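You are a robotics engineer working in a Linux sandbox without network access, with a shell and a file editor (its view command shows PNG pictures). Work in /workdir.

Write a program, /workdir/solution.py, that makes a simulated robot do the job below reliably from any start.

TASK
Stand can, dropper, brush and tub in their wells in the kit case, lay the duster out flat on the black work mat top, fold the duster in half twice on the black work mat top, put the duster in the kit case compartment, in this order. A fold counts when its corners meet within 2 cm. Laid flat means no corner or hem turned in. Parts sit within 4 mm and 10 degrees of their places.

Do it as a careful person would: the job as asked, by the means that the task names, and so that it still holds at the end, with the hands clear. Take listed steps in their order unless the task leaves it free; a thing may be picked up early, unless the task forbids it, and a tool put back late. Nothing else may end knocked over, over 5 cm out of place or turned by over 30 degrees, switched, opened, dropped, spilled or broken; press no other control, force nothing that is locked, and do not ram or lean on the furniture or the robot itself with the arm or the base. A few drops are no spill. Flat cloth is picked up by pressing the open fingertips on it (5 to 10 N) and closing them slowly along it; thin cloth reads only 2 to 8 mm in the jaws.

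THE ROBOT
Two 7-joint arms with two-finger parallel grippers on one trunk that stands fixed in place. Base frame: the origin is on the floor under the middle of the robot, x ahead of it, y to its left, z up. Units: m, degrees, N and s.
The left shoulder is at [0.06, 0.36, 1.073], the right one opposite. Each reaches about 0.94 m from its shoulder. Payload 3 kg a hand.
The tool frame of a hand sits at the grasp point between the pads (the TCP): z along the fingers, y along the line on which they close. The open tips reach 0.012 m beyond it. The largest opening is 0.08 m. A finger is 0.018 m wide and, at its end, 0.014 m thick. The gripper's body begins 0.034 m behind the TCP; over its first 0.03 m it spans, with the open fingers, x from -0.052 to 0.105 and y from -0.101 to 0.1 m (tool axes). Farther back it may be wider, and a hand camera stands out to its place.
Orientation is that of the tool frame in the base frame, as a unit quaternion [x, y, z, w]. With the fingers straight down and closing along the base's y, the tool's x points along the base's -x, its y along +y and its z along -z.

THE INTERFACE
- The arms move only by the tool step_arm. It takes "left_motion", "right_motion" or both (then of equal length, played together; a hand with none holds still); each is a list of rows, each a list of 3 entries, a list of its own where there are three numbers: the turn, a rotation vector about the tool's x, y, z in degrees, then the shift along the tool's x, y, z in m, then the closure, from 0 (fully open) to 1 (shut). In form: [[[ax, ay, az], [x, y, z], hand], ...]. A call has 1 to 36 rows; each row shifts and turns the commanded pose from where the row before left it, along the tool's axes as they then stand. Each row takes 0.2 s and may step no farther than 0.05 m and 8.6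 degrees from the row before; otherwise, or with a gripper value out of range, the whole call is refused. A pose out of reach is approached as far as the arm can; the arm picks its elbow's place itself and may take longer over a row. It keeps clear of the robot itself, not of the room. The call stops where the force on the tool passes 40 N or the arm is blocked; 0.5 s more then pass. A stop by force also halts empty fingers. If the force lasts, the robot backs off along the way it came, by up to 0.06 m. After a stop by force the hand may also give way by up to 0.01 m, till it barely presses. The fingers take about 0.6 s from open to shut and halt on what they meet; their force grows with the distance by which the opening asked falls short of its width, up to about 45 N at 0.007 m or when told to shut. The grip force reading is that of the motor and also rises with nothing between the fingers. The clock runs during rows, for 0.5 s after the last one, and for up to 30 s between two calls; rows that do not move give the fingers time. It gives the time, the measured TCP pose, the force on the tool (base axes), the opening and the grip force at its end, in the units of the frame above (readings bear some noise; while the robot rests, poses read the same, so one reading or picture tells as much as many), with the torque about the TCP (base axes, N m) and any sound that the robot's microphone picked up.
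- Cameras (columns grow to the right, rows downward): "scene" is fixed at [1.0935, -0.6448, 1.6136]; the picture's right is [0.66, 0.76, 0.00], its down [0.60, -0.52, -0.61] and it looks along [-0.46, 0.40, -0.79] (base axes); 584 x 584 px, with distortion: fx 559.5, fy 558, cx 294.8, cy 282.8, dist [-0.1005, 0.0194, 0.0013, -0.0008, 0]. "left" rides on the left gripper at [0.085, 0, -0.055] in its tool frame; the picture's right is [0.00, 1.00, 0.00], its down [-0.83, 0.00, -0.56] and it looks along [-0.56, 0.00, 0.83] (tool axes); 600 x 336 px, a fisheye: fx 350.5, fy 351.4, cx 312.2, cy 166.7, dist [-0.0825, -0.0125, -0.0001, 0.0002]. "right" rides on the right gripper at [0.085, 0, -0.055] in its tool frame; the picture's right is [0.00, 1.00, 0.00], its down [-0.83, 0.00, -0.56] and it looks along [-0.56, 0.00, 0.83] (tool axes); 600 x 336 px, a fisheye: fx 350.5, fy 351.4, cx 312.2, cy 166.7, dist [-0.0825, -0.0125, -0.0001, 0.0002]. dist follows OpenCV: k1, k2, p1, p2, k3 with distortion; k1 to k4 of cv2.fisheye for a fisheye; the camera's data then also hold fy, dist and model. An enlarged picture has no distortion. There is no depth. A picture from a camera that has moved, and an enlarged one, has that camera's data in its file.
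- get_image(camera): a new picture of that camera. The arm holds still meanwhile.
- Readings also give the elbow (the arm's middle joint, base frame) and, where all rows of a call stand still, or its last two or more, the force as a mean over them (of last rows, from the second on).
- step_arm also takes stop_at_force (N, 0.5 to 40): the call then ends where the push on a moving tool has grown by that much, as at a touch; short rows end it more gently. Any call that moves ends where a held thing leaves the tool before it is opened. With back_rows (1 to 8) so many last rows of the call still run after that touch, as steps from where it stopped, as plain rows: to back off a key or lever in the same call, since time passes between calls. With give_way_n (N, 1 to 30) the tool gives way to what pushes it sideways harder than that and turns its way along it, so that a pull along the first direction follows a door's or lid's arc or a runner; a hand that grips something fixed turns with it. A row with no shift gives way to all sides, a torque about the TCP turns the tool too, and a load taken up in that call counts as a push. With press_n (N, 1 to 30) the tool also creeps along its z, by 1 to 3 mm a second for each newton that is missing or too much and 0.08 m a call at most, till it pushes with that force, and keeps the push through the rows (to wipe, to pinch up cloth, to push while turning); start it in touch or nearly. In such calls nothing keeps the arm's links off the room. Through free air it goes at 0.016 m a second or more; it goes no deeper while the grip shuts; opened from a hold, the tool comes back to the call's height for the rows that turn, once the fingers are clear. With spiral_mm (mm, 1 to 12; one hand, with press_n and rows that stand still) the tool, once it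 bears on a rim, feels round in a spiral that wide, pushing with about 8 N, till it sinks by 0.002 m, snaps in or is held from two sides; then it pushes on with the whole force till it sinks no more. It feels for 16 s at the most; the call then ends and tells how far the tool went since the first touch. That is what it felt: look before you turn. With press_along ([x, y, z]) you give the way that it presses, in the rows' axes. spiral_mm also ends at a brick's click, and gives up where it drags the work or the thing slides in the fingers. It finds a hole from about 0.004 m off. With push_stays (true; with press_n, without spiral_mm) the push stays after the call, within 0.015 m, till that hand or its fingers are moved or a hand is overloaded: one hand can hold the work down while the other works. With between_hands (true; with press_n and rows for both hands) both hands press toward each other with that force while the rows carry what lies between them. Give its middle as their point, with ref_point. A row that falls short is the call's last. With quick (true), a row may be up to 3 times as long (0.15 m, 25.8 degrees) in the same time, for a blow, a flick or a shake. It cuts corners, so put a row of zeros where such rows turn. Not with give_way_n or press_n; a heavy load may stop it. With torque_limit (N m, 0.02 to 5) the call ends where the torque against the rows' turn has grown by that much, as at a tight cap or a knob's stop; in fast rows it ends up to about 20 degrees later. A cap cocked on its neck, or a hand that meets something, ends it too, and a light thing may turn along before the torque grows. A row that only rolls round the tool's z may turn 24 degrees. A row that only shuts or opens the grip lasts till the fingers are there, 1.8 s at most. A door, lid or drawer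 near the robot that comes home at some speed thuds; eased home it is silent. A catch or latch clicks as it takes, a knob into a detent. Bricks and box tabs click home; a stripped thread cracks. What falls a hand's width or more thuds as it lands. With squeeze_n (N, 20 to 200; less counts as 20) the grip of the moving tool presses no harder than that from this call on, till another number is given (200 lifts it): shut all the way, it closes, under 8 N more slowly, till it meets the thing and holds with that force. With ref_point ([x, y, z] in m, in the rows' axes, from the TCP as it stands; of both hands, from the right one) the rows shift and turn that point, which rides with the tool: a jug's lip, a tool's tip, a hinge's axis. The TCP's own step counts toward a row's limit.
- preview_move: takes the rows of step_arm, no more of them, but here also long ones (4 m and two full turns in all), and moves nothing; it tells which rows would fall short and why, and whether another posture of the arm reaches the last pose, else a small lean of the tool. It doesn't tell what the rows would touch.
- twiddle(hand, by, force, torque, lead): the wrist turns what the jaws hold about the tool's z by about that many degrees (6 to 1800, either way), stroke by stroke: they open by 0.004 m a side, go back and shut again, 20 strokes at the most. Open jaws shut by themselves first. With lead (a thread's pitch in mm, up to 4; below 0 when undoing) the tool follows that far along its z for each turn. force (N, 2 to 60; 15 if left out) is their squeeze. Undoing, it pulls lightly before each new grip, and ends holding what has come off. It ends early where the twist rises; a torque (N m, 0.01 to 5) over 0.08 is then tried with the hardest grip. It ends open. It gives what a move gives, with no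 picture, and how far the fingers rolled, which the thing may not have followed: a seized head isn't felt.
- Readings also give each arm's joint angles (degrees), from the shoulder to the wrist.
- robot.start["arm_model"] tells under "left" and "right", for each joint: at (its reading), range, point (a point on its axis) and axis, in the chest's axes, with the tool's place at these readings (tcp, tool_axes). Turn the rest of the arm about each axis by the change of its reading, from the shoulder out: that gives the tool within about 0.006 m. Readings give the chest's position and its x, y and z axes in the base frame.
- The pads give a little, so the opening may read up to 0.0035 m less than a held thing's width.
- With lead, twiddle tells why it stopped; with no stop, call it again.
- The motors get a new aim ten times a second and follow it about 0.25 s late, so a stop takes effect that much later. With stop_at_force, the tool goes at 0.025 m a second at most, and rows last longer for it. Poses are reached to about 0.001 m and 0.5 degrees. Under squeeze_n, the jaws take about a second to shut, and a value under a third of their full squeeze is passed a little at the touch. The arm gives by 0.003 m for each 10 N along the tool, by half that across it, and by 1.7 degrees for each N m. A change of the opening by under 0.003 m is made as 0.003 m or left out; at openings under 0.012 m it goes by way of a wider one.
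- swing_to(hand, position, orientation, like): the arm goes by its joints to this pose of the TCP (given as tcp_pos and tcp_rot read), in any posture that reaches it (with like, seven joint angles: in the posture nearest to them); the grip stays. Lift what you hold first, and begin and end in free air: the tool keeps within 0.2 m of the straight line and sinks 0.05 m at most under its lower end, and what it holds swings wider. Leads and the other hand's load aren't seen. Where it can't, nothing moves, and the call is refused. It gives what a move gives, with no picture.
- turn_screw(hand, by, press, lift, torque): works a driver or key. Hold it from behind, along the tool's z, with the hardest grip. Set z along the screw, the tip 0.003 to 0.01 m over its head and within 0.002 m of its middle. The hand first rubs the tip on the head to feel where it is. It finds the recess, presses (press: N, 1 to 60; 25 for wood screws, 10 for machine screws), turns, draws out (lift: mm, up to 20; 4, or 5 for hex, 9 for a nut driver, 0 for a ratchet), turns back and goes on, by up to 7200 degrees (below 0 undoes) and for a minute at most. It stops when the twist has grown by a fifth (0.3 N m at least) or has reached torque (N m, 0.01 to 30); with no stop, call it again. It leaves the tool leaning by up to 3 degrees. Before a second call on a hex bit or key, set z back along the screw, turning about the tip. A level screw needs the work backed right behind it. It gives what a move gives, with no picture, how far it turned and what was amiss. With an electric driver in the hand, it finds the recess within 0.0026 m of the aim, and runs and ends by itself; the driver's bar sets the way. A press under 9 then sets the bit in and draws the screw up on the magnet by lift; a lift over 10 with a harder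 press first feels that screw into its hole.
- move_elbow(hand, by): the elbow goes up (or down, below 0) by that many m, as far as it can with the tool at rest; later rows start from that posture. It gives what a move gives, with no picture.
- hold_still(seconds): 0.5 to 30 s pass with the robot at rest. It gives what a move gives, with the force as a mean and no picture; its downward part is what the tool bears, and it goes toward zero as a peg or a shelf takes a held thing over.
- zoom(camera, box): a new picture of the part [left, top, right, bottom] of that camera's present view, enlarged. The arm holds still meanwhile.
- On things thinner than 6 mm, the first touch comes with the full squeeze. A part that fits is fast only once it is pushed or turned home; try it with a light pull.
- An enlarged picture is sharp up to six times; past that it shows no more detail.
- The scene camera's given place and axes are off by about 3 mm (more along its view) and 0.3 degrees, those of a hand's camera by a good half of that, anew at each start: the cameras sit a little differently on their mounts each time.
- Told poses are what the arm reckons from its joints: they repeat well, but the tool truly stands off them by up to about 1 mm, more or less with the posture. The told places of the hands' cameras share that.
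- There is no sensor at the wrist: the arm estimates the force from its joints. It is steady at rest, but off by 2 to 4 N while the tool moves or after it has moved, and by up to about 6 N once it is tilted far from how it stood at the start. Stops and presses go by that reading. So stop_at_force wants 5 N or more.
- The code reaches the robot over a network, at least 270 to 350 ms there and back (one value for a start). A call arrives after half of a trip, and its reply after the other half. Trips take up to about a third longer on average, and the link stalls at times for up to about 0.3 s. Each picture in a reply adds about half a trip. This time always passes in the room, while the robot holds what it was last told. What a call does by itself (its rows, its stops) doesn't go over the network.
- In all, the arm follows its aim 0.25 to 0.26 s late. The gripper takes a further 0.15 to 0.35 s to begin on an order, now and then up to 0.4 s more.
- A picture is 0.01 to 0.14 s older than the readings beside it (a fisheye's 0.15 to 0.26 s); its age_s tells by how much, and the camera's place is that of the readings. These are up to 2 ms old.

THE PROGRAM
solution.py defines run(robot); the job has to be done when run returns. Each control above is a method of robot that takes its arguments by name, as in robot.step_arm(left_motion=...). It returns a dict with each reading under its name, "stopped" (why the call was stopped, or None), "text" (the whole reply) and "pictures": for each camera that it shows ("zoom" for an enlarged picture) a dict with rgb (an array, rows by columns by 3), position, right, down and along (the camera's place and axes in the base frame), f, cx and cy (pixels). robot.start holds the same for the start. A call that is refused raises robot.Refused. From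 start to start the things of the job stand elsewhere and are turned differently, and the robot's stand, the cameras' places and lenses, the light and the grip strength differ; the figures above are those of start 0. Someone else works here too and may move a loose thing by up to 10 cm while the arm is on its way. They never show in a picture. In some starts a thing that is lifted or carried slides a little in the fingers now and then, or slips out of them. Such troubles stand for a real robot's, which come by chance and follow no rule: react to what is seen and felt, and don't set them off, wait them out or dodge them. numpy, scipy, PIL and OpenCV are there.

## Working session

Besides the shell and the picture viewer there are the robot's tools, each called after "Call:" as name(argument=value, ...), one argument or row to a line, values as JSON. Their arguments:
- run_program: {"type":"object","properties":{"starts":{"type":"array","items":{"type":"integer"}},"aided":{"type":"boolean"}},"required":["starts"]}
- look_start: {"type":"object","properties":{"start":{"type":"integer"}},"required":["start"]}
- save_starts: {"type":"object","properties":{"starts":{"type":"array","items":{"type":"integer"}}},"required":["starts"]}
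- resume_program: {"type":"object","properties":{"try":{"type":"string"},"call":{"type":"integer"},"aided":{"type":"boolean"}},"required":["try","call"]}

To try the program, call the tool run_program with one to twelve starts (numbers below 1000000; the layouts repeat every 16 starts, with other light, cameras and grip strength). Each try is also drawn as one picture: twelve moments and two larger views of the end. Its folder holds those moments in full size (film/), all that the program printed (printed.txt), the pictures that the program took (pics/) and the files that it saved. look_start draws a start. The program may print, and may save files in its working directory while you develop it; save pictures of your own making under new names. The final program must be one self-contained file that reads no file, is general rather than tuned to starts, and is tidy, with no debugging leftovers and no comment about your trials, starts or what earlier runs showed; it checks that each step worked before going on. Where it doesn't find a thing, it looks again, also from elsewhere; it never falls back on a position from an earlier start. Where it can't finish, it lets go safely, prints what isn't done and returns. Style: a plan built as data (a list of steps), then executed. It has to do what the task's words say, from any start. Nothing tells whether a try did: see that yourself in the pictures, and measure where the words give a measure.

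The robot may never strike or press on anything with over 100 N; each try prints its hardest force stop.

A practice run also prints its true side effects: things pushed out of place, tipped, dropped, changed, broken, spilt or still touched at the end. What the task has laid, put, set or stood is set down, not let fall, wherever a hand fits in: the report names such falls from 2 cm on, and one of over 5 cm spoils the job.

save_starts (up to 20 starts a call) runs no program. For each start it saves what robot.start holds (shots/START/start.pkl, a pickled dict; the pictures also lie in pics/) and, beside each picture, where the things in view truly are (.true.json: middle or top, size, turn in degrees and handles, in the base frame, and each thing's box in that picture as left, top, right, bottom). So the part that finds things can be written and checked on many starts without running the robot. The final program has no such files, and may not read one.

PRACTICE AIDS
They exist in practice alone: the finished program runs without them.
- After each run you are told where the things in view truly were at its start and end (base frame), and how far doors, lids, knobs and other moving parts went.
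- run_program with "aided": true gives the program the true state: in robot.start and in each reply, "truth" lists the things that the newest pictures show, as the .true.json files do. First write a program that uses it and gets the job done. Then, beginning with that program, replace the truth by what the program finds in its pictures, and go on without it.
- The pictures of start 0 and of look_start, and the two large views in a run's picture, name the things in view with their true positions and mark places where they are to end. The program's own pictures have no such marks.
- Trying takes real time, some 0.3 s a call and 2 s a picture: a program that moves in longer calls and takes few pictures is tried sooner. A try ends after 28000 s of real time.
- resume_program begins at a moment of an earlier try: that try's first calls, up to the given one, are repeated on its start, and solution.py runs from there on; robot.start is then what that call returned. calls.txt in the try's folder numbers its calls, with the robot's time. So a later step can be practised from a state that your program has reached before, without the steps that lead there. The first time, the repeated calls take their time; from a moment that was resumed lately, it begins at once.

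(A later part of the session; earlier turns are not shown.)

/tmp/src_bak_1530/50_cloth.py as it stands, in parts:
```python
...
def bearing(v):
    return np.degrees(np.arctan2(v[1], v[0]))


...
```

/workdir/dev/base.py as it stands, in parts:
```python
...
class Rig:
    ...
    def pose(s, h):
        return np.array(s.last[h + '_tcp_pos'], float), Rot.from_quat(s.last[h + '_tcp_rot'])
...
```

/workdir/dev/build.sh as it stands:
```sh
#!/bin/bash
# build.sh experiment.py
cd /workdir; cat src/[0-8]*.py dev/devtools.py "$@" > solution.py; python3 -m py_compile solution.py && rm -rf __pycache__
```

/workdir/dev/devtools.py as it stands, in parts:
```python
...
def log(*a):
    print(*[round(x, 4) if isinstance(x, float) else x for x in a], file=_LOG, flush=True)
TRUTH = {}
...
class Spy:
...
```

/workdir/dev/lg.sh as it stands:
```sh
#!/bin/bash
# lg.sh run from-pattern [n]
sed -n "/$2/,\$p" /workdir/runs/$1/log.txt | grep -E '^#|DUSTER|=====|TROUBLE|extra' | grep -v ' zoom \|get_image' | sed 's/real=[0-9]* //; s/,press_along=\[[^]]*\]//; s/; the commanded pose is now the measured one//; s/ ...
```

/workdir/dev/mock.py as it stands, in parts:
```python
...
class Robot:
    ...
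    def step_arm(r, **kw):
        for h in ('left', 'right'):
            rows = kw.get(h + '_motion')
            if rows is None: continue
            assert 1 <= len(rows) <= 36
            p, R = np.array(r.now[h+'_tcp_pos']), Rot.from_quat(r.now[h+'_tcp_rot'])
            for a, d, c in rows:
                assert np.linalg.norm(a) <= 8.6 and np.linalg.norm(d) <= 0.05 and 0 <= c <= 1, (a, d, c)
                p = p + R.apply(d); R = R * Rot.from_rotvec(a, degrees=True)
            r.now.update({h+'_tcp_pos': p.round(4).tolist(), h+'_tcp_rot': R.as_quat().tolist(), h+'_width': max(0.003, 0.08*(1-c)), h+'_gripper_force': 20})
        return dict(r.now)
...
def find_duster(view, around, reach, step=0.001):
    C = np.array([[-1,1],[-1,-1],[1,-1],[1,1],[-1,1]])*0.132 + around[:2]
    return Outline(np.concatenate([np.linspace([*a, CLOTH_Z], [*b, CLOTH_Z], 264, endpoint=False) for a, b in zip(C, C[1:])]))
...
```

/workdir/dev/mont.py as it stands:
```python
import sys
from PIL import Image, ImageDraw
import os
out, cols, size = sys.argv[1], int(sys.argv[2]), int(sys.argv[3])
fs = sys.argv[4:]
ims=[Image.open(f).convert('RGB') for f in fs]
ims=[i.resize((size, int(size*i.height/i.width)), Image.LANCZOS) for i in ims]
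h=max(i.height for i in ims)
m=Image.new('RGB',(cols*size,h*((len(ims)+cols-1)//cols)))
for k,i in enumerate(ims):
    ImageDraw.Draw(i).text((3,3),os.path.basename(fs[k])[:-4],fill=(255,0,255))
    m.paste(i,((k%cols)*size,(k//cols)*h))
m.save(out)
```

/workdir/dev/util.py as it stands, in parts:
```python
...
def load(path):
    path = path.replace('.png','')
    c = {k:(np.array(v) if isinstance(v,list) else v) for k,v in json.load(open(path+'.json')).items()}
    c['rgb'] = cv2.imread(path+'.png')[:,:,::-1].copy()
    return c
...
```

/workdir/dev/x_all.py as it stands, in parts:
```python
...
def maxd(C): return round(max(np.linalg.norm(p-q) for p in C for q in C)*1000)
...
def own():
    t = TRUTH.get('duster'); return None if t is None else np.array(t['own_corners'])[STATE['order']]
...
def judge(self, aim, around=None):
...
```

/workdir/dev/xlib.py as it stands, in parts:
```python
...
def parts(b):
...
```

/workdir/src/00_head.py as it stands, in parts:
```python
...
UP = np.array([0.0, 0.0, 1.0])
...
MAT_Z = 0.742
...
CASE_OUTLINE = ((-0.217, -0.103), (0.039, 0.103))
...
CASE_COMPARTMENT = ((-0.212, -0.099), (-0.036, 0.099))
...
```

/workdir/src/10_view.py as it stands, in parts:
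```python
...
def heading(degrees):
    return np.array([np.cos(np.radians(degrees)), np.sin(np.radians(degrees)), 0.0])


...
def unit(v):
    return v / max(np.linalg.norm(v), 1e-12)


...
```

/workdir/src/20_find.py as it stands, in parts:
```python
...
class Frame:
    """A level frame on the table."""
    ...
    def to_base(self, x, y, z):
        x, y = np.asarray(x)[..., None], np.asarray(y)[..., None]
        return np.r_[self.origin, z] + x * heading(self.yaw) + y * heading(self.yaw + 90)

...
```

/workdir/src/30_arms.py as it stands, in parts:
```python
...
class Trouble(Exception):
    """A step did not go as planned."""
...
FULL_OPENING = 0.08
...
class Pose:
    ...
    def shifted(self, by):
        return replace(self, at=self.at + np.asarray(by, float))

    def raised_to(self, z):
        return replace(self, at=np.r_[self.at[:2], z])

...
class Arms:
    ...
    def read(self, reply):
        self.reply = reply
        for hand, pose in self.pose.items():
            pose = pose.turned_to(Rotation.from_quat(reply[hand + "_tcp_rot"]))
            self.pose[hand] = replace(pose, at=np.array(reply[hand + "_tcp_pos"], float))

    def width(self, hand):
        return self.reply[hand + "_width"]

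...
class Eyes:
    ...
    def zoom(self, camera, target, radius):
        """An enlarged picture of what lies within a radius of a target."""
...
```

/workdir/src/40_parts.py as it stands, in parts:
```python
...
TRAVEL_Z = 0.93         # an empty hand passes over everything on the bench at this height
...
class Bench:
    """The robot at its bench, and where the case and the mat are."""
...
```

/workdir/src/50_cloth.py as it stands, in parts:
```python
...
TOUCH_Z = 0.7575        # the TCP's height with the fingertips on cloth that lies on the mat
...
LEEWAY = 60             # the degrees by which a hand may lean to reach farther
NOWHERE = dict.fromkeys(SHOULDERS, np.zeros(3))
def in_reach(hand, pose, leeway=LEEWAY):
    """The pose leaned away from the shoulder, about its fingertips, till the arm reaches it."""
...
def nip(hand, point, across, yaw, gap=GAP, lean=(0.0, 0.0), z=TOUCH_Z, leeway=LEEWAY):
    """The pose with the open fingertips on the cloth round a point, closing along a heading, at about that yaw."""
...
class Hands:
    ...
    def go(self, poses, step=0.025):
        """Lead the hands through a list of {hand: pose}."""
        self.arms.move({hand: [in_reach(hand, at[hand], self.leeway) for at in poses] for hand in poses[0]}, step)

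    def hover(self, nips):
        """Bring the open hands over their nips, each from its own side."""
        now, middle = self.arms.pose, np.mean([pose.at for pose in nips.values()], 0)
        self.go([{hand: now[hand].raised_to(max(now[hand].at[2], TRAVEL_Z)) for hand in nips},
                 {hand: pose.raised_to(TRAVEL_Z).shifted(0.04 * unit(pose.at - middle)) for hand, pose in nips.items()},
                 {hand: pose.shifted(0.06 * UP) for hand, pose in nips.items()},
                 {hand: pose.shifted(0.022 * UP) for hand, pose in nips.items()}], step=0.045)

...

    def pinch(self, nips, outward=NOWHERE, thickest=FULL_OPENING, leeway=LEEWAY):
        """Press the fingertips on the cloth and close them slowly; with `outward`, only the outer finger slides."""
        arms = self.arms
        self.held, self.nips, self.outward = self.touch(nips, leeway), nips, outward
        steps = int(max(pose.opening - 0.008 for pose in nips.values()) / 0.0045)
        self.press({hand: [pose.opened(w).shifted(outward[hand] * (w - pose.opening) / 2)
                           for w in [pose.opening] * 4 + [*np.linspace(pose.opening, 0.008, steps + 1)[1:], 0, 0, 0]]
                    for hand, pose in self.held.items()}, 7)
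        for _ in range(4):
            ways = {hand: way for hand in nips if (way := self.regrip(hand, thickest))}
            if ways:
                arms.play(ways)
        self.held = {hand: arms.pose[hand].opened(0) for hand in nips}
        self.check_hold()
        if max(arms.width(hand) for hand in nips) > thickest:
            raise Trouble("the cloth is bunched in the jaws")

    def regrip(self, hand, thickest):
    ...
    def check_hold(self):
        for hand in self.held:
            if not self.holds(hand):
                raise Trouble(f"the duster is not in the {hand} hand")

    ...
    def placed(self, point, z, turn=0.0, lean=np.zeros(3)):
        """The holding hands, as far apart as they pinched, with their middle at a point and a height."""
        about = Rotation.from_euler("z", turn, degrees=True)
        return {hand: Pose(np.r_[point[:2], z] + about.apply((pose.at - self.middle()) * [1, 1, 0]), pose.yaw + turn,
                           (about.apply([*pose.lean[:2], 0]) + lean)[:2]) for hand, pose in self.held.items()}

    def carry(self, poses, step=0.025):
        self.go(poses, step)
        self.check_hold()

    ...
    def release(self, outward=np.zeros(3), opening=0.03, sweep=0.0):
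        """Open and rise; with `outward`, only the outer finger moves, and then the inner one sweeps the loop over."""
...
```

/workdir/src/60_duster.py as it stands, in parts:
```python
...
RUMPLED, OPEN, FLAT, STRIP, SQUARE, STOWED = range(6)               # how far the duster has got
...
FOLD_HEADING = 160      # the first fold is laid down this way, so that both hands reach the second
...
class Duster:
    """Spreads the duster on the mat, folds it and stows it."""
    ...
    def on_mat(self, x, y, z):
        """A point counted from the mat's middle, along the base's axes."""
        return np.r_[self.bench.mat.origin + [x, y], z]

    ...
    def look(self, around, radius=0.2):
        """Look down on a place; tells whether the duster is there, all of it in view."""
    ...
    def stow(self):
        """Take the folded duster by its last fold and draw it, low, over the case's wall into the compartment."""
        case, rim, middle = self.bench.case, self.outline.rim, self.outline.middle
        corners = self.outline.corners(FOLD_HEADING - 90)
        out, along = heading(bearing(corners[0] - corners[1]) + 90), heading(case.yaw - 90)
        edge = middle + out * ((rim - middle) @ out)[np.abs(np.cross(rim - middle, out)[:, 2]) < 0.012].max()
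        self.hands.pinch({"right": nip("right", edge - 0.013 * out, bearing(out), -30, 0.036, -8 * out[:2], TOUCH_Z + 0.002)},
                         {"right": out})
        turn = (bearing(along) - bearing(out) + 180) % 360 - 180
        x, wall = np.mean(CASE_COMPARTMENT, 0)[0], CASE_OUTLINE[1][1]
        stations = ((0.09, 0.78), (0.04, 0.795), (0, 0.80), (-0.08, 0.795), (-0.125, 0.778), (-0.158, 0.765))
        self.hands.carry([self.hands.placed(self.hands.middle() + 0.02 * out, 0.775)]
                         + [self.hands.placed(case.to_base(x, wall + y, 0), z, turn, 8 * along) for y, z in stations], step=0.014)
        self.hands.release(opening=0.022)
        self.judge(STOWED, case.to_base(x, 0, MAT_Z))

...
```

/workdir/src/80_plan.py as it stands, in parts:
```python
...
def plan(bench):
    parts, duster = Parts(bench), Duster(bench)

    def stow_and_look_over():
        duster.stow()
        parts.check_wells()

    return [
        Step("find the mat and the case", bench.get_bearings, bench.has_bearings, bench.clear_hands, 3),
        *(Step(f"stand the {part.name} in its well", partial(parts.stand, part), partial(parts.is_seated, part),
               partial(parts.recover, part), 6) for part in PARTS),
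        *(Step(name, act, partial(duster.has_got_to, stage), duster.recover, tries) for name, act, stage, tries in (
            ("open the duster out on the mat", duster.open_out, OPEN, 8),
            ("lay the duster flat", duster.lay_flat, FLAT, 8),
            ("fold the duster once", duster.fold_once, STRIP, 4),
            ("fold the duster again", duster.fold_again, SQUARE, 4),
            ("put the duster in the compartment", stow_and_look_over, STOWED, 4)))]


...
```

Call:
run_program(
  starts=[0,1,2,3],
  aided=true,
)

```text
start 0: the program ran to its end; ended at 356 s after 156 calls; force stops 0; side effects: none; picture: runs/038_start0/film.png
truly, at the start (base frame, m): spray can middle [0.677, -0.42, 0.794], turned 55.0 degrees; oil dropper middle [0.837, -0.4, 0.777], turned 15.0 degrees; dusting brush middle [0.759, -0.408, 0.785], turned 17.0 degrees; swab tub middle [0.906, -0.482, 0.779], turned 120.0 degrees; duster middle [0.677, 0.079, 0.756], its own corners [[0.595, 0.172, 0.746], [0.572, -0.01, 0.745], [0.782, -0.013, 0.745], [0.787, 0.168, 0.745]], 54% lying open; black work mat top top [0.73, -0.195, 0.742], turned -90.0 degrees; kit case compartment top [0.675, -0.567, 0.744], turned -90.0 degrees; rag dish middle [0.68, 0.079, 0.751], turned -91.0 degrees; new battery middle [0.62, 0.238, 0.771], turned -82.0 degrees; thick lens middle [0.718, 0.31, 0.85], turned -90.0 degrees; reflector cup middle [0.718, 0.31, 0.833], turned -90.0 degrees; lantern head middle [0.718, 0.31, 0.825], turned -90.0 degrees; lantern body middle [0.718, 0.31, 0.769], turned -90.0 degrees; scrap tray middle [0.862, 0.21, 0.755], turned -90.0 degrees
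truly, at the end (base frame, m): spray can middle [0.801, -0.494, 0.798], turned 56.0 degrees; oil dropper middle [0.799, -0.54, 0.781], turned 65.0 degrees; dusting brush middle [0.799, -0.582, 0.789], turned 68.0 degrees; swab tub middle [0.799, -0.634, 0.783], turned -171.0 degrees; duster middle [0.663, -0.578, 0.75], its own corners [[0.724, -0.506, 0.745], [0.717, -0.51, 0.745], [0.71, -0.507, 0.747], [0.714, -0.504, 0.747]], 26% lying open; black work mat top top [0.73, -0.195, 0.742], turned -90.0 degrees; kit case compartment top [0.675, -0.567, 0.744], turned -90.0 degrees; thick lens middle [0.718, 0.31, 0.85], turned -90.0 degrees; reflector cup middle [0.718, 0.31, 0.833], turned -90.0 degrees; kit case middle [0.71, -0.567, 0.757], turned -90.0 degrees; lantern head middle [0.718, 0.31, 0.825], turned -90.0 degrees; new battery middle [0.62, 0.238, 0.771], turned -82.0 degrees; lantern body middle [0.718, 0.31, 0.769], turned -90.0 degrees
all done
f1 [6,1][2,0] w3.2/4.2 f2 14 [[-1,6],[-7,2],[2,-7],[6,0]] w9.1 end 14

start 1: the program ran to its end; ended at 445 s after 215 calls; force stops 0; side effects: none; picture: runs/038_start1/film.png
truly, at the start (base frame, m): spray can middle [0.773, -0.356, 0.794], turned -177.0 degrees; oil dropper middle [0.687, -0.364, 0.777], turned 154.0 degrees; dusting brush middle [0.614, -0.33, 0.786], turned 77.0 degrees; swab tub middle [0.942, -0.356, 0.779], turned -161.0 degrees; duster middle [0.738, 0.13, 0.756], its own corners [[0.653, 0.221, 0.746], [0.634, 0.039, 0.745], [0.844, 0.04, 0.745], [0.845, 0.221, 0.745]], 54% lying open; black work mat top top [0.78, -0.145, 0.742], turned -90.0 degrees; kit case compartment top [0.725, -0.517, 0.744], turned -90.0 degrees; rag dish middle [0.74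, 0.13, 0.751], turned -90.0 degrees; new battery middle [0.67, 0.288, 0.771], turned -82.0 degrees; kit case middle [0.76, -0.517, 0.757], turned -90.0 degrees; thick lens middle [0.768, 0.36, 0.85], turned -90.0 degrees
truly, at the end (base frame, m): spray can middle [0.851, -0.446, 0.798], turned 179.0 degrees; oil dropper middle [0.851, -0.491, 0.781], turned 115.0 degrees; dusting brush middle [0.851, -0.532, 0.789], turned 118.0 degrees; swab tub middle [0.85, -0.586, 0.783], turned -120.0 degrees; duster middle [0.735, -0.149, 0.744], its own corners [[0.844, -0.04, 0.743], [0.752, -0.292, 0.744], [0.745, -0.296, 0.743], [0.838, -0.043, 0.743]], 53% lying open; black work mat top top [0.78, -0.145, 0.742], turned -90.0 degrees; kit case compartment top [0.726, -0.517, 0.744], turned -90.0 degrees; thick lens middle [0.768, 0.36, 0.85], turned -90.0 degrees; reflector cup middle [0.768, 0.36, 0.833], turned -90.0 degrees; new battery middle [0.67, 0.288, 0.771], turned -82.0 degrees; lantern head middle [0.768, 0.36, 0.825], turned -90.0 degrees; light puck middle [0.768, 0.36, 0.826], turned -90.0 degrees; kit case middle [0.761, -0.517, 0.757], turned -90.0 degrees; sponge middle [0.25, -0.67, 0.776]; lantern body middle [0.768, 0.36, 0.769], turned -90.0 degrees
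stand the can in its well: stopped in row 4 (right hand): the held thing left the tool
stand the can in its well: stopped in row 4 (right hand): the held thing left the tool
stand the can in its well: stopped in row 4 (right hand): the held thing left the tool
fold the duster again: the left arm fell short
fold the duster again: the left arm fell short
fold the duster again: the left arm fell short
fold the duster again: the left arm fell short
not done: fold the duster again; put the duster in the compartment
f1 [5,5][5,6] w58.9/58.6 f1 [5,5][5,6] w61.0/60.5 f1 [5,5][5,6] w59.9/59.5 f1 [5,5][5,6] w57.5/59.0 f1 [5,5][5,6]

start 2: the program ran to its end; ended at 345 s after 164 calls; force stops 0; side effects: none; picture: runs/038_start2/film.png
truly, at the start (base frame, m): spray can middle [0.912, -0.381, 0.794], turned 56.0 degrees; oil dropper middle [0.584, -0.354, 0.777], turned -126.0 degrees; dusting brush middle [0.648, -0.38, 0.785], turned 71.0 degrees; swab tub middle [0.821, -0.34, 0.779], turned -124.0 degrees; duster middle [0.682, 0.126, 0.756], its own corners [[0.601, 0.22, 0.746], [0.575, 0.038, 0.745], [0.785, 0.032, 0.745], [0.793, 0.213, 0.745]], 53% lying open; black work mat top top [0.73, -0.145, 0.742], turned -90.0 degrees; kit case compartment top [0.675, -0.517, 0.744], turned -90.0 degrees; rag dish middle [0.685, 0.125, 0.751], turned -92.0 degrees; new battery middle [0.62, 0.288, 0.771], turned -82.0 degrees; thick lens middle [0.718, 0.36, 0.85], turned -90.0 degrees; reflector cup middle [0.718, 0.36, 0.833], turned -90.0 degrees; lantern head middle [0.718, 0.36, 0.825], turned -90.0 degrees; scrap tray middle [0.862, 0.26, 0.755], turned -90.0 degrees; lantern body middle [0.718, 0.36, 0.769], turned -90.0 degrees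; kit case middle [0.71, -0.517, 0.757], turned -90.0 degrees
truly, at the end (base frame, m): spray can middle [0.799, -0.445, 0.798], turned 56.0 degrees; oil dropper middle [0.8, -0.492, 0.781], turned -66.0 degrees; dusting brush middle [0.8, -0.532, 0.789], turned 101.0 degrees; swab tub middle [0.799, -0.587, 0.783], turned -94.0 degrees; duster middle [0.67, -0.522, 0.748], its own corners [[0.729, -0.456, 0.745], [0.72, -0.447, 0.745], [0.711, -0.443, 0.748], [0.719, -0.45, 0.747]], 28% lying open; black work mat top top [0.73, -0.145, 0.742], turned -90.0 degrees; kit case compartment top [0.675, -0.518, 0.744], turned -90.0 degrees; thick lens middle [0.718, 0.36, 0.85], turned -90.0 degrees; lantern head middle [0.718, 0.36, 0.825], turned -90.0 degrees; kit case middle [0.71, -0.518, 0.757], turned -90.0 degrees; new battery middle [0.62, 0.288, 0.771], turned -82.0 degrees; lantern body middle [0.718, 0.36, 0.769], turned -90.0 degrees; sponge middle [0.2, -0.67, 0.776]
all done
f1 [6,1][2,2] w3.8/4.8 f2 11 [[0,2],[-6,2],[2,-6],[4,2]] w10.9 end 22

start 3: the program ran to its end; ended at 358 s after 158 calls; force stops 0; side effects: none; picture: runs/038_start3/film.png
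truly, at the start (base frame, m): spray can middle [0.933, -0.355, 0.794], turned -153.0 degrees; oil dropper middle [0.583, -0.359, 0.777], turned -29.0 degrees; dusting brush middle [0.645, -0.38, 0.785], turned -97.0 degrees; swab tub middle [0.722, -0.35, 0.779], turned -81.0 degrees; duster middle [0.676, 0.133, 0.756], its own corners [[0.591, 0.223, 0.746], [0.574, 0.04, 0.745], [0.784, 0.044, 0.745], [0.783, 0.225, 0.745]], 55% lying open; black work mat top top [0.73, -0.145, 0.742], turned -90.0 degrees; kit case compartment top [0.675, -0.517, 0.744], turned -90.0 degrees; rag dish middle [0.679, 0.133, 0.751], turned -89.0 degrees; thick lens middle [0.718, 0.36, 0.85], turned -90.0 degrees; new battery middle [0.62, 0.288, 0.771], turned -82.0 degrees; reflector cup middle [0.718, 0.36, 0.833], turned -90.0 degrees; lantern head middle [0.718, 0.36, 0.825], turned -90.0 degrees; light puck middle [0.718, 0.36, 0.826], turned -90.0 degrees; kit case middle [0.71, -0.517, 0.757], turned -90.0 degrees; lantern body middle [0.718, 0.36, 0.769], turned -90.0 degrees; scrap tray middle [0.862, 0.26, 0.755], turned -90.0 degrees
truly, at the end (base frame, m): spray can middle [0.8, -0.444, 0.798], turned -153.0 degrees; oil dropper middle [0.8, -0.491, 0.781], turned 32.0 degrees; dusting brush middle [0.8, -0.531, 0.789], turned -66.0 degrees; swab tub middle [0.8, -0.584, 0.783], turned -41.0 degrees; duster middle [0.671, -0.521, 0.748], its own corners [[0.734, -0.455, 0.745], [0.722, -0.447, 0.745], [0.718, -0.443, 0.748], [0.725, -0.453, 0.746]], 28% lying open; black work mat top top [0.73, -0.145, 0.742], turned -90.0 degrees; kit case compartment top [0.676, -0.517, 0.744], turned -90.0 degrees; thick lens middle [0.718, 0.36, 0.85], turned -90.0 degrees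; reflector cup middle [0.718, 0.36, 0.833], turned -90.0 degrees; lantern head middle [0.718, 0.36, 0.825], turned -90.0 degrees; light puck middle [0.718, 0.36, 0.826], turned -90.0 degrees; kit case middle [0.711, -0.517, 0.757], turned -90.0 degrees; new battery middle [0.62, 0.288, 0.771], turned -82.0 degrees; lantern body middle [0.718, 0.36, 0.769], turned -90.0 degrees; sponge middle [0.2, -0.67, 0.776]
all done
f1 [4,3][2,2] w3.5/4.8 f2 13 [[1,1],[-5,2],[-2,-6],[5,4]] w10.6 end 20
```

```bash
cd /workdir; bash dev/lg.sh 038_start1 '===== stand the can' 42 | cut -c1-170; bash dev/lg.sh 038_start1 '===== fold the duster again' 8 | cut -c1-330
```

```text
===== stand the can in its well call 9
#10 t=2.5 r7   | r [.7983,-.181,1.0551] F[.6,-.4,-.2] w.08 g.1
#13 preview_move r9
#14 t=28.2 r16   | r [.7657,-.3596,.8785] F[-.1,.1,1.5] w.054 g.1
#17 t=3.4 r1   | r [.7669,-.3578,.8674] F[.4,.4,1.8] w.054 g.0
#18 t=32.5 r7,stop_at_force=7   | r [.7735,-.3565,.8337] F[1.1,1.1,.8] w.054 g.1
#19 t=34.1 r1   | r [.7737,-.3567,.8334] F[.4,.9,.2] w.0362 g39.2
#21 t=36.2 r8 STOP row 4 (right hand): the held thing left the tool  | r [.7853,-.3693,.899] F[1.0,-1.2,-.3] w.0 g28.6
TROUBLE stopped in row 4 (right hand): the held thing left the tool
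===== recover stand the can in its well call 21
#22 hold_still seconds=1.0
#23 t=39.3 r1   | r [.7856,-.3695,.8991] F[-1.1,-1.6,-.4] w.01 g.0
#24 t=4.9 r4   | r [.7773,-.3706,.9437] F[.4,-.5,.5] w.01 g.0
#25 t=43.0 r6   | r [.6359,-.5168,1.1158] F[.8,1.4,-.1] w.0799 g.1
#27 t=45.9 r5   | r [.7582,-.5178,.9652] F[.5,.5,.8] w.0799 g.1
===== stand the can in its well call 28
#29 t=5.2 r13   | r [.7999,-.1812,1.0561] F[.2,-.4,1.8] w.0799 g.0
#32 preview_move r9
#33 t=58.0 r16   | r [.7656,-.3556,.8792] F[-.4,.7,.0] w.055 g.0
#36 t=6.2 r1   | r [.7684,-.355,.869] F[.9,-1.5,1.3] w.055 g.1
#37 t=62.6 r8,stop_at_force=7   | r [.7746,-.3536,.8326] F[-.1,-.3,-.4] w.055 g.1
#38 t=64.3 r1   | r [.7739,-.3542,.8333] F[.7,-.6,.4] w.036 g38.8
#40 t=66.4 r8 STOP row 4 (right hand): the held thing left the tool  | r [.7858,-.3667,.8994] F[-.6,-.1,.0] w.0 g29.8
TROUBLE stopped in row 4 (right hand): the held thing left the tool
===== recover stand the can in its well call 40
#41 hold_still seconds=1.0
#42 t=69.6 r1   | r [.7856,-.367,.8997] F[-.3,.9,.3] w.01 g.1
#43 t=71.4 r4   | r [.7777,-.3682,.944] F[-.3,-.6,-2.0] w.01 g.0
#44 t=73.4 r6   | r [.635,-.516,1.1155] F[1.8,.0,-.4] w.0796 g.1
#46 t=76.3 r5   | r [.7598,-.5184,.9664] F[-1.2,-1.8,1.0] w.0796 g.0
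===== stand the can in its well call 47
#48 t=8.4 r13   | r [.8002,-.1813,1.0561] F[-.1,-.7,.4] w.0796 g.1
#51 preview_move r9
#52 t=87.9 r16   | r [.7669,-.3544,.8774] F[-.4,.3,1.3] w.0566 g.0
#55 t=9.1 r1   | r [.7687,-.3559,.8688] F[-.1,-1.5,.1] w.0566 g.0
#56 t=92.5 r8,stop_at_force=7   | r [.7742,-.3536,.8333] F[.5,2.3,2.3] w.0566 g.0
#57 t=94.3 r1   | r [.7747,-.3541,.8337] F[.7,.4,.9] w.036 g38.9
#59 t=96.4 r8 STOP row 4 (right hand): the held thing left the tool  | r [.7901,-.3719,.8984] F[-.9,1.4,1.0] w.0 g.1
TROUBLE stopped in row 4 (right hand): the held thing left the tool
===== recover stand the can in its well call 59
#60 hold_still seconds=1.0
#61 t=99.7 r1   | r [.7898,-.3719,.8983] F[-1.1,.0,1.2] w.01 g.1
===== fold the duster again call 195
#196 t=385.0 l27,r27   | l [.6367,-.1012,.9326] F[-.3,-1.6,-3.1] w.0589 g.0 | r [.8114,-.1719,.9427] F[1.5,-.4,-.3] w.0586 g.0
    extra {'right hand out of reach,approached as far as the arm can': 'row 22 (row 22: the arm is stretched; short by .005 m and 2.0 degrees)'}
TROUBLE the left arm fell short
===== recover fold the duster again call 196
#197 hold_still seconds=.5
#198 t=392.8 l25,r25   | l [.5213,.2505,.9787] F[1.4,-.8,-1.0] w.0409 g.0 | r [.5455,-.1484,1.1319] F[2.0,1.8,.8] w.0395 g.0
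===== fold the duster again call 199
```

View /workdir/runs/038_start2/film.png

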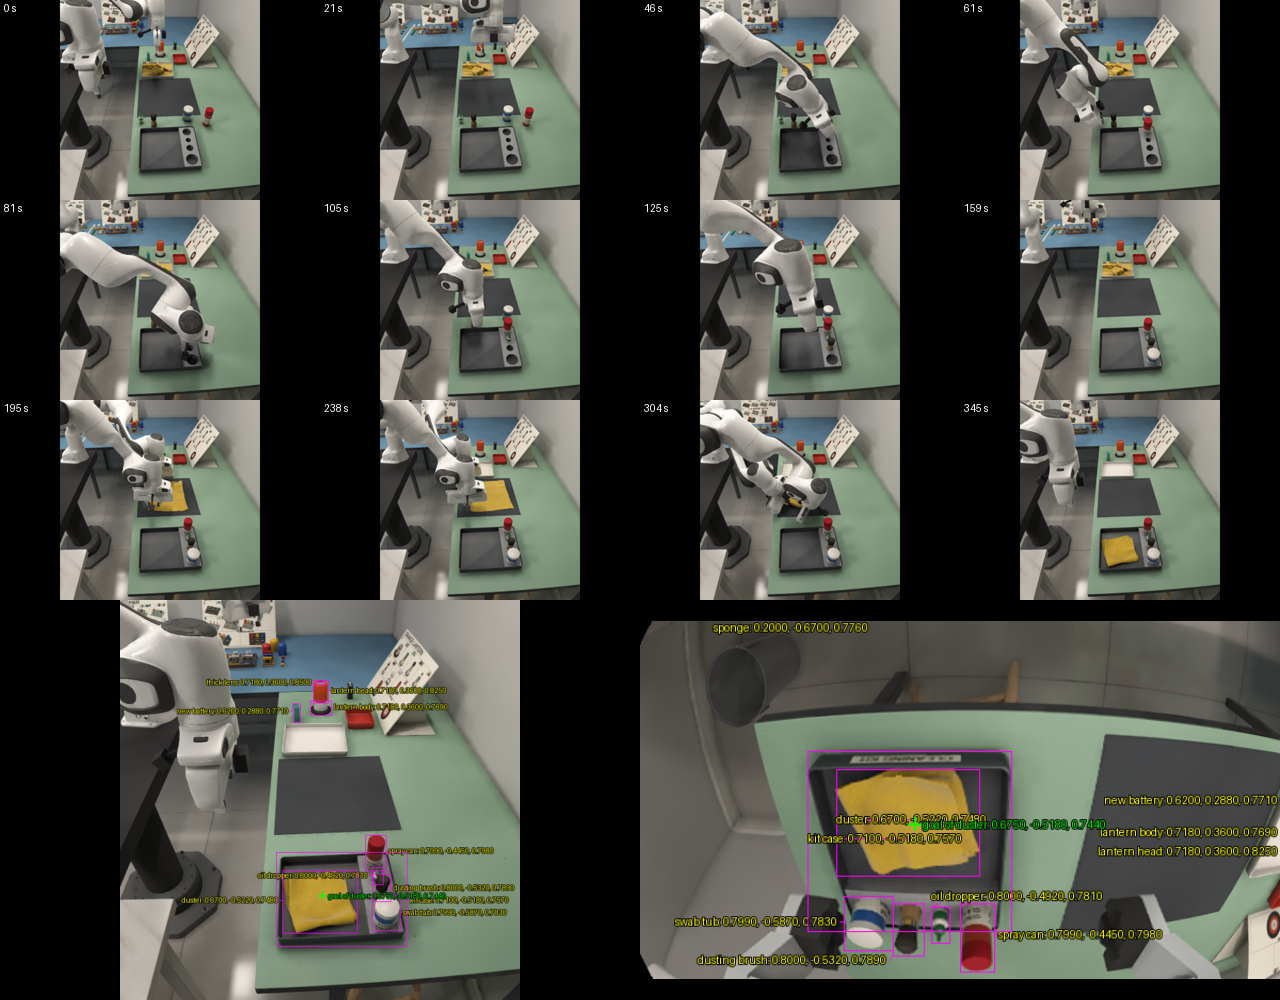

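```bash
cd /workdir && cat > dev/t_st.py <<'E'
import sys,json,glob,numpy as np
def mm(v): return str((np.array(v)*1000).round().astype(int).tolist()).replace(' ', '')
for d in sorted(sum([glob.glob(f'/workdir/runs/{r}_*') for r in sys.argv[1:]],[])):
    R=[json.loads(l[4:]) for l in open(d+'/log.txt') if l.startswith('REC')]
    out=[]
    for r in R:
        if r['tag']=='done' and r['aim']>=4:
            C=np.array(r['C'])[:,:2]; Q=np.array(r['Q'])[:,:2]; m=C.mean(0); k=np.linalg.norm(Q-m,axis=1).argmin(); Q=np.roll(Q,-k,0)
            v=Q[1]-Q[2]+Q[0]-Q[3]; v/=np.linalg.norm(v); u=np.array([v[1],-v[0]])
            out.append(mm((C-m)@np.array([u,v]).T)+str(round(max(np.linalg.norm(p-q) for p in C for q in C)*1000)))
    print(d[14:],*out)
E
python3 dev/t_st.py 038; python3 dev/mont.py /tmp/m.png 3 450 $(for s in 0 2 3; do ls runs/038_start$s/pics/*zoom.png | tail -3 | head -1; done) $(for s in 0 2 3; do ls runs/038_start$s/pics/*zoom.png | tail -2 | head -1; done); bash dev/lg.sh 038_start2 '===== put the' 12 | cut -c1-150
```

```text
038_start0 [[-1,5],[-7,2],[2,-7],[6,0]]14 [[-2,3],[-6,1],[0,-3],[8,-1]]14
038_start1
038_start2 [[0,2],[-6,2],[2,-6],[4,2]]11 [[-1,-1],[-7,8],[1,2],[7,-9]]22
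038_start3 [[1,1],[-5,2],[-1,-7],[5,4]]12 [[0,-3],[-5,8],[-2,3],[8,-7]]20
===== put the duster in the compartment call 151
#152 t=316.5 r11   | r [.6554,-.2683,.7815] F[.1,.1,.2] w.0365 g.0
#153 t=318.2 r4,stop_at_force=7   | r [.656,-.2709,.759] F[-1.3,.6,-.3] w.0365 g.1
#154 t=322.1 r13,press_n=7   | r [.6639,-.2556,.757] F[-.8,-3.6,6.8] w.0109 g19.2
#155 t=328.1 r26   | r [.6774,-.5703,.7632] F[.2,.1,2.3] w.0076 g18.2
#156 t=331.5 r11   | r [.6769,-.5708,.8623] F[-.3,-1.4,-1.3] w.0224 g.0
#157 t=334.1 l9,r9   | l [.5202,.2502,.9795] F[-1.1,-.7,-1.1] w.0399 g.2 | r [.4852,-.5165,1.1267] F[-1.1,-1.1,-.2] w.0403 g.1
#159 t=336.7 r6   | r [.7126,-.5177,.9665] F[-2.8,-1.5,.3] w.0799 g.1
#161 t=338.9 l1   | l [.5196,.2504,.9801] F[-2.1,-1.0,-1.1] w.0498 g.1
#162 t=341.1 l7   | l [.45,.4801,1.05] F[1.1,-.9,-.1] w.0798 g.1
#163 t=342.1 r1   | r [.7123,-.5177,.9661] F[-.1,-.9,-.8] w.0799 g.1
#164 t=344.8 r5   | r [.5011,-.4497,1.0213] F[-.7,-1.1,.0] w.0799 g.1
```

View /tmp/m.png

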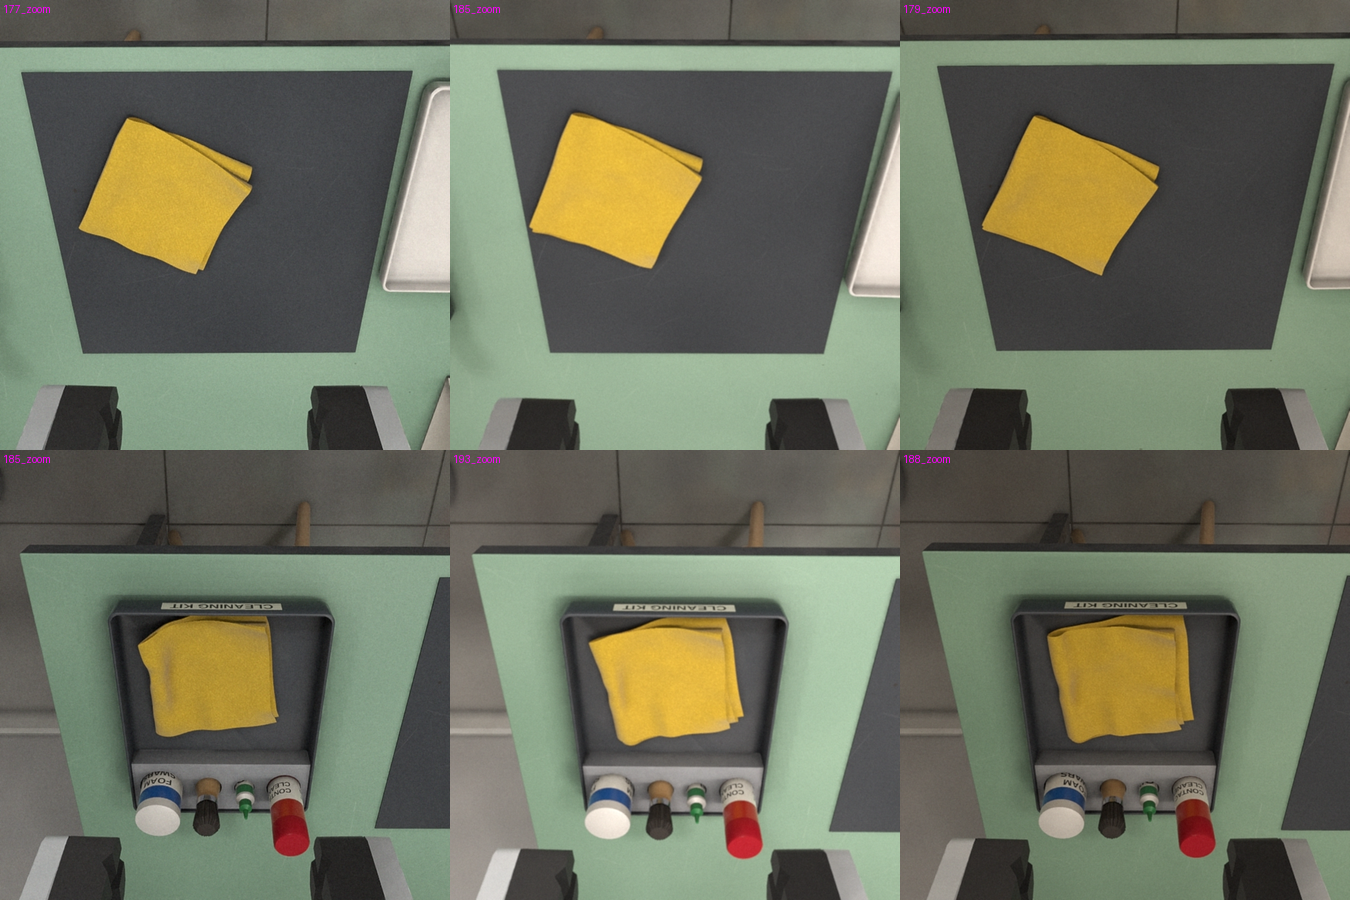

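```bash
cd /workdir && python3 - <<'E'
p='src/50_cloth.py'; s=open(p).read()
s=s.replace('''        self.go([{hand: now[hand].raised_to(max(now[hand].at[2], TRAVEL_Z)) for hand in nips},
                 {hand: pose.raised_to(TRAVEL_Z).shifted(0.04 * unit(pose.at - middle)) for hand, pose in nips.items()},
''','''        apart = {hand: pose.raised_to(TRAVEL_Z).shifted(0.04 * unit(pose.at - middle)) for hand, pose in nips.items()}
        self.go([{hand: now[hand].raised_to(max(now[hand].at[2], TRAVEL_Z)) for hand in nips},
                 {hand: in_reach(hand, pose) for hand, pose in apart.items()},
''')
open(p,'w').write(s)
p='src/80_plan.py'; s=open(p).read()
s=s.replace("partial(parts.recover, part), 6)","partial(parts.recover, part), 8)")
open(p,'w').write(s)
E
cat > dev/res.sh <<'E'
#!/bin/bash
# res.sh "runA runB" experiment.py 'V = ...'  : harness for resumed runs; picks the mount by the scene camera's f
cd /workdir; { echo "KNOWN = {"; for r in $1; do echo "$(python3 -c "import json;print(round(json.load(open('runs/$r/pics/000_scene.json'))['f'],1))"): $(grep -m1 '^mount' runs/$r/log.txt | cut -c7-),"; done; echo "}"; echo "$3"; } > /tmp/known.py
bash dev/build.sh dev/x_all.py dev/x_res.py /tmp/known.py $2
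E
cat > dev/x_res.py <<'E'
def resumed(robot, stage):
    b = Bench(Spy(robot)); f = b.eyes.first['scene']['f']
    b.eyes.mount['right'] = np.array(KNOWN[min(KNOWN, key=lambda k: abs(k - f))])
    b.mat = Frame(np.array(TRUTH['black work mat top']['top'][:2]), 0); b.case = Frame(np.array(TRUTH['kit case compartment']['top'][:2]) + [0.124, 0], 0)
    D = Duster(b); D.stage = stage; around = D.on_mat(0, 0, MAT_Z)
    D.outline = find_duster(b.eyes.zoom('right', around, 0.2), around, 0.26)
    return b, D
def local(D):
    C = own()[:, :2]; Q = D.outline.corners()[:, :2]; m = C.mean(0); Q = np.roll(Q, -np.linalg.norm(Q-m, axis=1).argmin(), 0)
    v = unit(Q[1]-Q[2]+Q[0]-Q[3]); return mm((C-m) @ np.array([[v[1], -v[0]], v]).T) + str(maxd(own()))
E
cat > dev/x_s1.py <<'E'
def stow(self, gap=0.036, lap=-0.005, lean=8, mode='sled', edge_at=-90, along_at=-90, step=0.014, z=0.80, trail=0, slide=1):
    case, rim, middle, H = self.bench.case, self.outline.rim, self.outline.middle, self.hands
    corners = self.outline.corners(FOLD_HEADING + edge_at)
    out, along = heading(bearing(corners[0] - corners[1]) + 90), heading(case.yaw - 90)
    edge = middle + out * ((rim - middle) @ out)[np.abs(np.cross(rim - middle, out)[:, 2]) < 0.012].max()
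    H.pinch({"right": nip("right", edge - (lap + gap/2) * out, bearing(out), -30 if edge_at == -90 else -120, gap, -lean * out[:2], TOUCH_Z + 0.002)}, {"right": out*slide})
    w = self.arms.width('right'); self.eyes.look('right'); log('   pinched', own())
    turn = (bearing(along) - bearing(out) + 180) % 360 - 180
    x, wall = np.mean(CASE_COMPARTMENT, 0)[0] + 0.008, CASE_OUTLINE[1][1]
    if mode == 'sled':
        stations = ((0.09, 0.78), (0.04, z-0.005), (0, z), (-0.08, z-0.005), (-0.125, 0.778), (-0.158, 0.765))
        H.carry([H.placed(H.middle() + 0.02 * out, 0.775)] + [H.placed(case.to_base(x, wall + y, 0), z_, turn, (lean-trail) * along) for y, z_ in stations], step=step)
    else:
        H.carry([H.placed(H.middle() + 0.01 * out, 0.78), H.placed(H.middle() - 0.04 * out, 0.85), H.placed(H.middle() - 0.05 * out, 0.915, turn, lean*along)], step=0.02)
        stations = ((0.02, 0.915), (0, 0.90), (-0.035, 0.868), (-0.06, 0.845), (-0.11, 0.805), (-0.15, 0.772), (-0.158, 0.765))
        way = [H.placed(case.to_base(x, wall + y, 0), z_, turn, (lean-trail) * along) for y, z_ in stations]
        H.carry(way[:1]); self.eyes.zoom('scene', self.arms.pose['right'].at - 0.06*UP, 0.15); log('   hang', own()); H.carry(way[1:], step=step)
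    self.eyes.look('right'); C = own(); held = mm(C[:, :2]-C[:, :2].mean(0))
    H.release(opening=0.022)
    self.judge(STOWED, case.to_base(x, 0, MAT_Z)); print('w', round(w*1e3, 1), 'held', held)
def run(robot):
    b, D = resumed(robot, SQUARE); a = local(D)
    stow(D, **V); print(V, a, local(D), D.stage, round(D.outline.share, 3))
E
bash dev/res.sh "038_start0 038_start2 038_start3" dev/x_s1.py "V=dict(mode='hang')"; grep -h '===== put' runs/038_start*/log.txt
```

```text
===== put the duster in the compartment call 143
===== put the duster in the compartment call 151
===== put the duster in the compartment call 145
```

Call:
resume_program(
  try="038_start2",
  call=151,
  aided=true,
)

```text
start 2: the program ran to its end; ended at 342 s after 16 calls; force stops 0; side effects: none; picture: runs/039_start2/film.png
truly, at the start (base frame, m): spray can middle [0.912, -0.381, 0.794], turned 56.0 degrees; oil dropper middle [0.584, -0.354, 0.777], turned -126.0 degrees; dusting brush middle [0.648, -0.38, 0.785], turned 71.0 degrees; swab tub middle [0.821, -0.34, 0.779], turned -124.0 degrees; duster middle [0.682, 0.126, 0.756], its own corners [[0.601, 0.22, 0.746], [0.575, 0.038, 0.745], [0.785, 0.032, 0.745], [0.793, 0.213, 0.745]], 53% lying open; black work mat top top [0.73, -0.145, 0.742], turned -90.0 degrees; kit case compartment top [0.675, -0.517, 0.744], turned -90.0 degrees; rag dish middle [0.685, 0.125, 0.751], turned -92.0 degrees; new battery middle [0.62, 0.288, 0.771], turned -82.0 degrees; thick lens middle [0.718, 0.36, 0.85], turned -90.0 degrees; reflector cup middle [0.718, 0.36, 0.833], turned -90.0 degrees; lantern head middle [0.718, 0.36, 0.825], turned -90.0 degrees; scrap tray middle [0.862, 0.26, 0.755], turned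 -90.0 degrees; lantern body middle [0.718, 0.36, 0.769], turned -90.0 degrees; kit case middle [0.71, -0.517, 0.757], turned -90.0 degrees
truly, at the end (base frame, m): spray can middle [0.799, -0.445, 0.798], turned 56.0 degrees; oil dropper middle [0.8, -0.492, 0.781], turned -66.0 degrees; dusting brush middle [0.8, -0.532, 0.789], turned 101.0 degrees; swab tub middle [0.799, -0.587, 0.783], turned -94.0 degrees; duster middle [0.676, -0.527, 0.749], its own corners [[0.745, -0.466, 0.745], [0.721, -0.453, 0.745], [0.711, -0.445, 0.748], [0.733, -0.458, 0.745]], 29% lying open; black work mat top top [0.73, -0.145, 0.742], turned -90.0 degrees; kit case compartment top [0.675, -0.518, 0.744], turned -90.0 degrees; new battery middle [0.62, 0.288, 0.771], turned -82.0 degrees; thick lens middle [0.718, 0.36, 0.85], turned -90.0 degrees; reflector cup middle [0.718, 0.36, 0.833], turned -90.0 degrees; lantern head middle [0.718, 0.36, 0.825], turned -90.0 degrees; rag dish middle [0.685, 0.125, 0.751], turned -92.0 degrees; lantern body middle [0.718, 0.36, 0.769], turned -90.0 degrees; scrap tray middle [0.862, 0.26, 0.755], turned -90.0 degrees; dead battery middle [0.85, 0.47, 0.771], turned -90.0 degrees
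w 10.9 held [[17,-11],[-6,3],[-16,11],[6,-2]]
{'mode': 'hang'} [[4,2],[2,-6],[-6,2],[0,2]]11 [[13,-16],[-5,5],[-12,15],[4,-4]]40 5 0.274
```

```bash
cd /workdir && python3 - <<'E'
p='dev/x_s1.py'; s=open(p).read()
s=s.replace('''        H.carry([H.placed(H.middle() + 0.02 * out, 0.775)] + [H.placed(case.to_base(x, wall + y, 0), z_, turn, (lean-trail) * along) for y, z_ in stations], step=step)
''','''        def rel():
            self.eyes.look('right'); C = own(); v = -heading(self.arms.pose['right'].yaw - 90); d = C - C.mean(0); return mm(d @ np.array([[v[1], -v[0], 0], v]).T)
        T = [rel()]
        for k, at in enumerate([H.placed(H.middle() + 0.02 * out, 0.775)] + [H.placed(case.to_base(x, wall + y, 0), z_, turn, (lean-trail) * along) for y, z_ in stations]):
            H.carry([at], step=step)
            if k in (1, 3, 4, 5): T.append(rel()); self.eyes.zoom('scene', self.arms.pose['right'].at + [0, 0.05, -0.02], 0.13)
        print(*T)
''')
open(p,'w').write(s)
E
bash dev/res.sh "038_start0 038_start2 038_start3" dev/x_s1.py "V=dict(gap=0.029)"
```

```text
(no output)
```

Call:
resume_program(
  try="038_start2",
  call=151,
  aided=true,
)

```text
start 2: the program ran to its end; ended at 347 s after 28 calls; force stops 0; side effects: none; picture: runs/040_start2/film.png
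truly, at the start (base frame, m): spray can middle [0.912, -0.381, 0.794], turned 56.0 degrees; oil dropper middle [0.584, -0.354, 0.777], turned -126.0 degrees; dusting brush middle [0.648, -0.38, 0.785], turned 71.0 degrees; swab tub middle [0.821, -0.34, 0.779], turned -124.0 degrees; duster middle [0.682, 0.126, 0.756], its own corners [[0.601, 0.22, 0.746], [0.575, 0.038, 0.745], [0.785, 0.032, 0.745], [0.793, 0.213, 0.745]], 53% lying open; black work mat top top [0.73, -0.145, 0.742], turned -90.0 degrees; kit case compartment top [0.675, -0.517, 0.744], turned -90.0 degrees; rag dish middle [0.685, 0.125, 0.751], turned -92.0 degrees; new battery middle [0.62, 0.288, 0.771], turned -82.0 degrees; thick lens middle [0.718, 0.36, 0.85], turned -90.0 degrees; reflector cup middle [0.718, 0.36, 0.833], turned -90.0 degrees; lantern head middle [0.718, 0.36, 0.825], turned -90.0 degrees; scrap tray middle [0.862, 0.26, 0.755], turned -90.0 degrees; lantern body middle [0.718, 0.36, 0.769], turned -90.0 degrees; kit case middle [0.71, -0.517, 0.757], turned -90.0 degrees
truly, at the end (base frame, m): spray can middle [0.799, -0.445, 0.798], turned 56.0 degrees; oil dropper middle [0.8, -0.492, 0.781], turned -66.0 degrees; dusting brush middle [0.8, -0.532, 0.789], turned 101.0 degrees; swab tub middle [0.799, -0.587, 0.783], turned -94.0 degrees; duster middle [0.683, -0.519, 0.748], its own corners [[0.752, -0.454, 0.745], [0.745, -0.46, 0.745], [0.739, -0.455, 0.747], [0.747, -0.452, 0.746]], 27% lying open; black work mat top top [0.73, -0.145, 0.742], turned -90.0 degrees; kit case compartment top [0.675, -0.518, 0.744], turned -90.0 degrees; new battery middle [0.62, 0.288, 0.771], turned -82.0 degrees; thick lens middle [0.718, 0.36, 0.85], turned -90.0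 degrees; reflector cup middle [0.718, 0.36, 0.833], turned -90.0 degrees; lantern head middle [0.718, 0.36, 0.825], turned -90.0 degrees; rag dish middle [0.685, 0.125, 0.751], turned -92.0 degrees; lantern body middle [0.718, 0.36, 0.769], turned -90.0 degrees; scrap tray middle [0.862, 0.26, 0.755], turned -90.0 degrees; dead battery middle [0.85, 0.47, 0.771], turned -90.0 degrees
[[5,0],[2,-4],[-7,2],[0,3]] [[5,-1],[2,-5],[-7,2],[0,3]] [[5,0],[1,-5],[-7,2],[0,3]] [[8,1],[-1,-6],[-7,1],[1,3]] [[5,1],[0,-4],[-6,0],[1,3]]
w 5.2 held [[6,1],[0,-5],[-6,0],[2,3]]
{'gap': 0.029} [[4,2],[2,-6],[-6,2],[0,2]]11 [[6,1],[-1,-5],[-7,1],[1,3]]13 5 0.263
```

```bash
cd /workdir && python3 - <<'E'
p='src/50_cloth.py'; s=open(p).read()
s=s.replace("def pinch(self, nips, outward=NOWHERE, thickest=FULL_OPENING, leeway=LEEWAY):","def pinch(self, nips, outward=NOWHERE, thinnest=0.001, thickest=FULL_OPENING, leeway=LEEWAY):")
s=s.replace('''        self.check_hold()
        if max(arms.width(hand) for hand in nips) > thickest:
            raise Trouble("the cloth is bunched in the jaws")
''','''        for hand in nips:
            if not thinnest < arms.width(hand) <= thickest:
                raise Trouble(f"the {hand} hand has pinched {1000 * arms.width(hand):.1f} mm of cloth")
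''')
open(p,'w').write(s)
p='src/60_duster.py'; s=open(p).read()
s=s.replace('''        self.hands.pinch({"right": nip("right", edge - 0.013 * out, bearing(out), -30, 0.036, -8 * out[:2], TOUCH_Z + 0.002)},
                         {"right": out})
''','''        gap = 0.029 + 0.004 * self.misses       # a wider pinch would draw the upper half over the lower
        self.hands.pinch({"right": nip("right", edge - 0.009 * out, bearing(out), -30, gap, -8 * out[:2], TOUCH_Z + 0.002)},
                         {"right": out}, thinnest=0.0036)
''').replace("x, wall = np.mean(CASE_COMPARTMENT, 0)[0], CASE_OUTLINE[1][1]","x, wall = np.mean(CASE_COMPARTMENT, 0)[0] + 0.004, CASE_OUTLINE[1][1]")
open(p,'w').write(s)
E
bash dev/build.sh dev/x_all.py; python3 dev/mock2.py 1 2>&1 | tail -3
```

```text
  File "solution.py", line 1654, in pinch
  File "solution.py", line 1220, in pinch
Trouble: the right hand has pinched 3.0 mm of cloth
```

```bash
cd /workdir && sed -i 's/max(0.003, 0.08\*(1-c))/max(0.004, 0.08*(1-c))/' dev/mock.py && python3 dev/mock2.py 1 2>&1 | tail -2
```

```text
fold_again 4
stow 5
```

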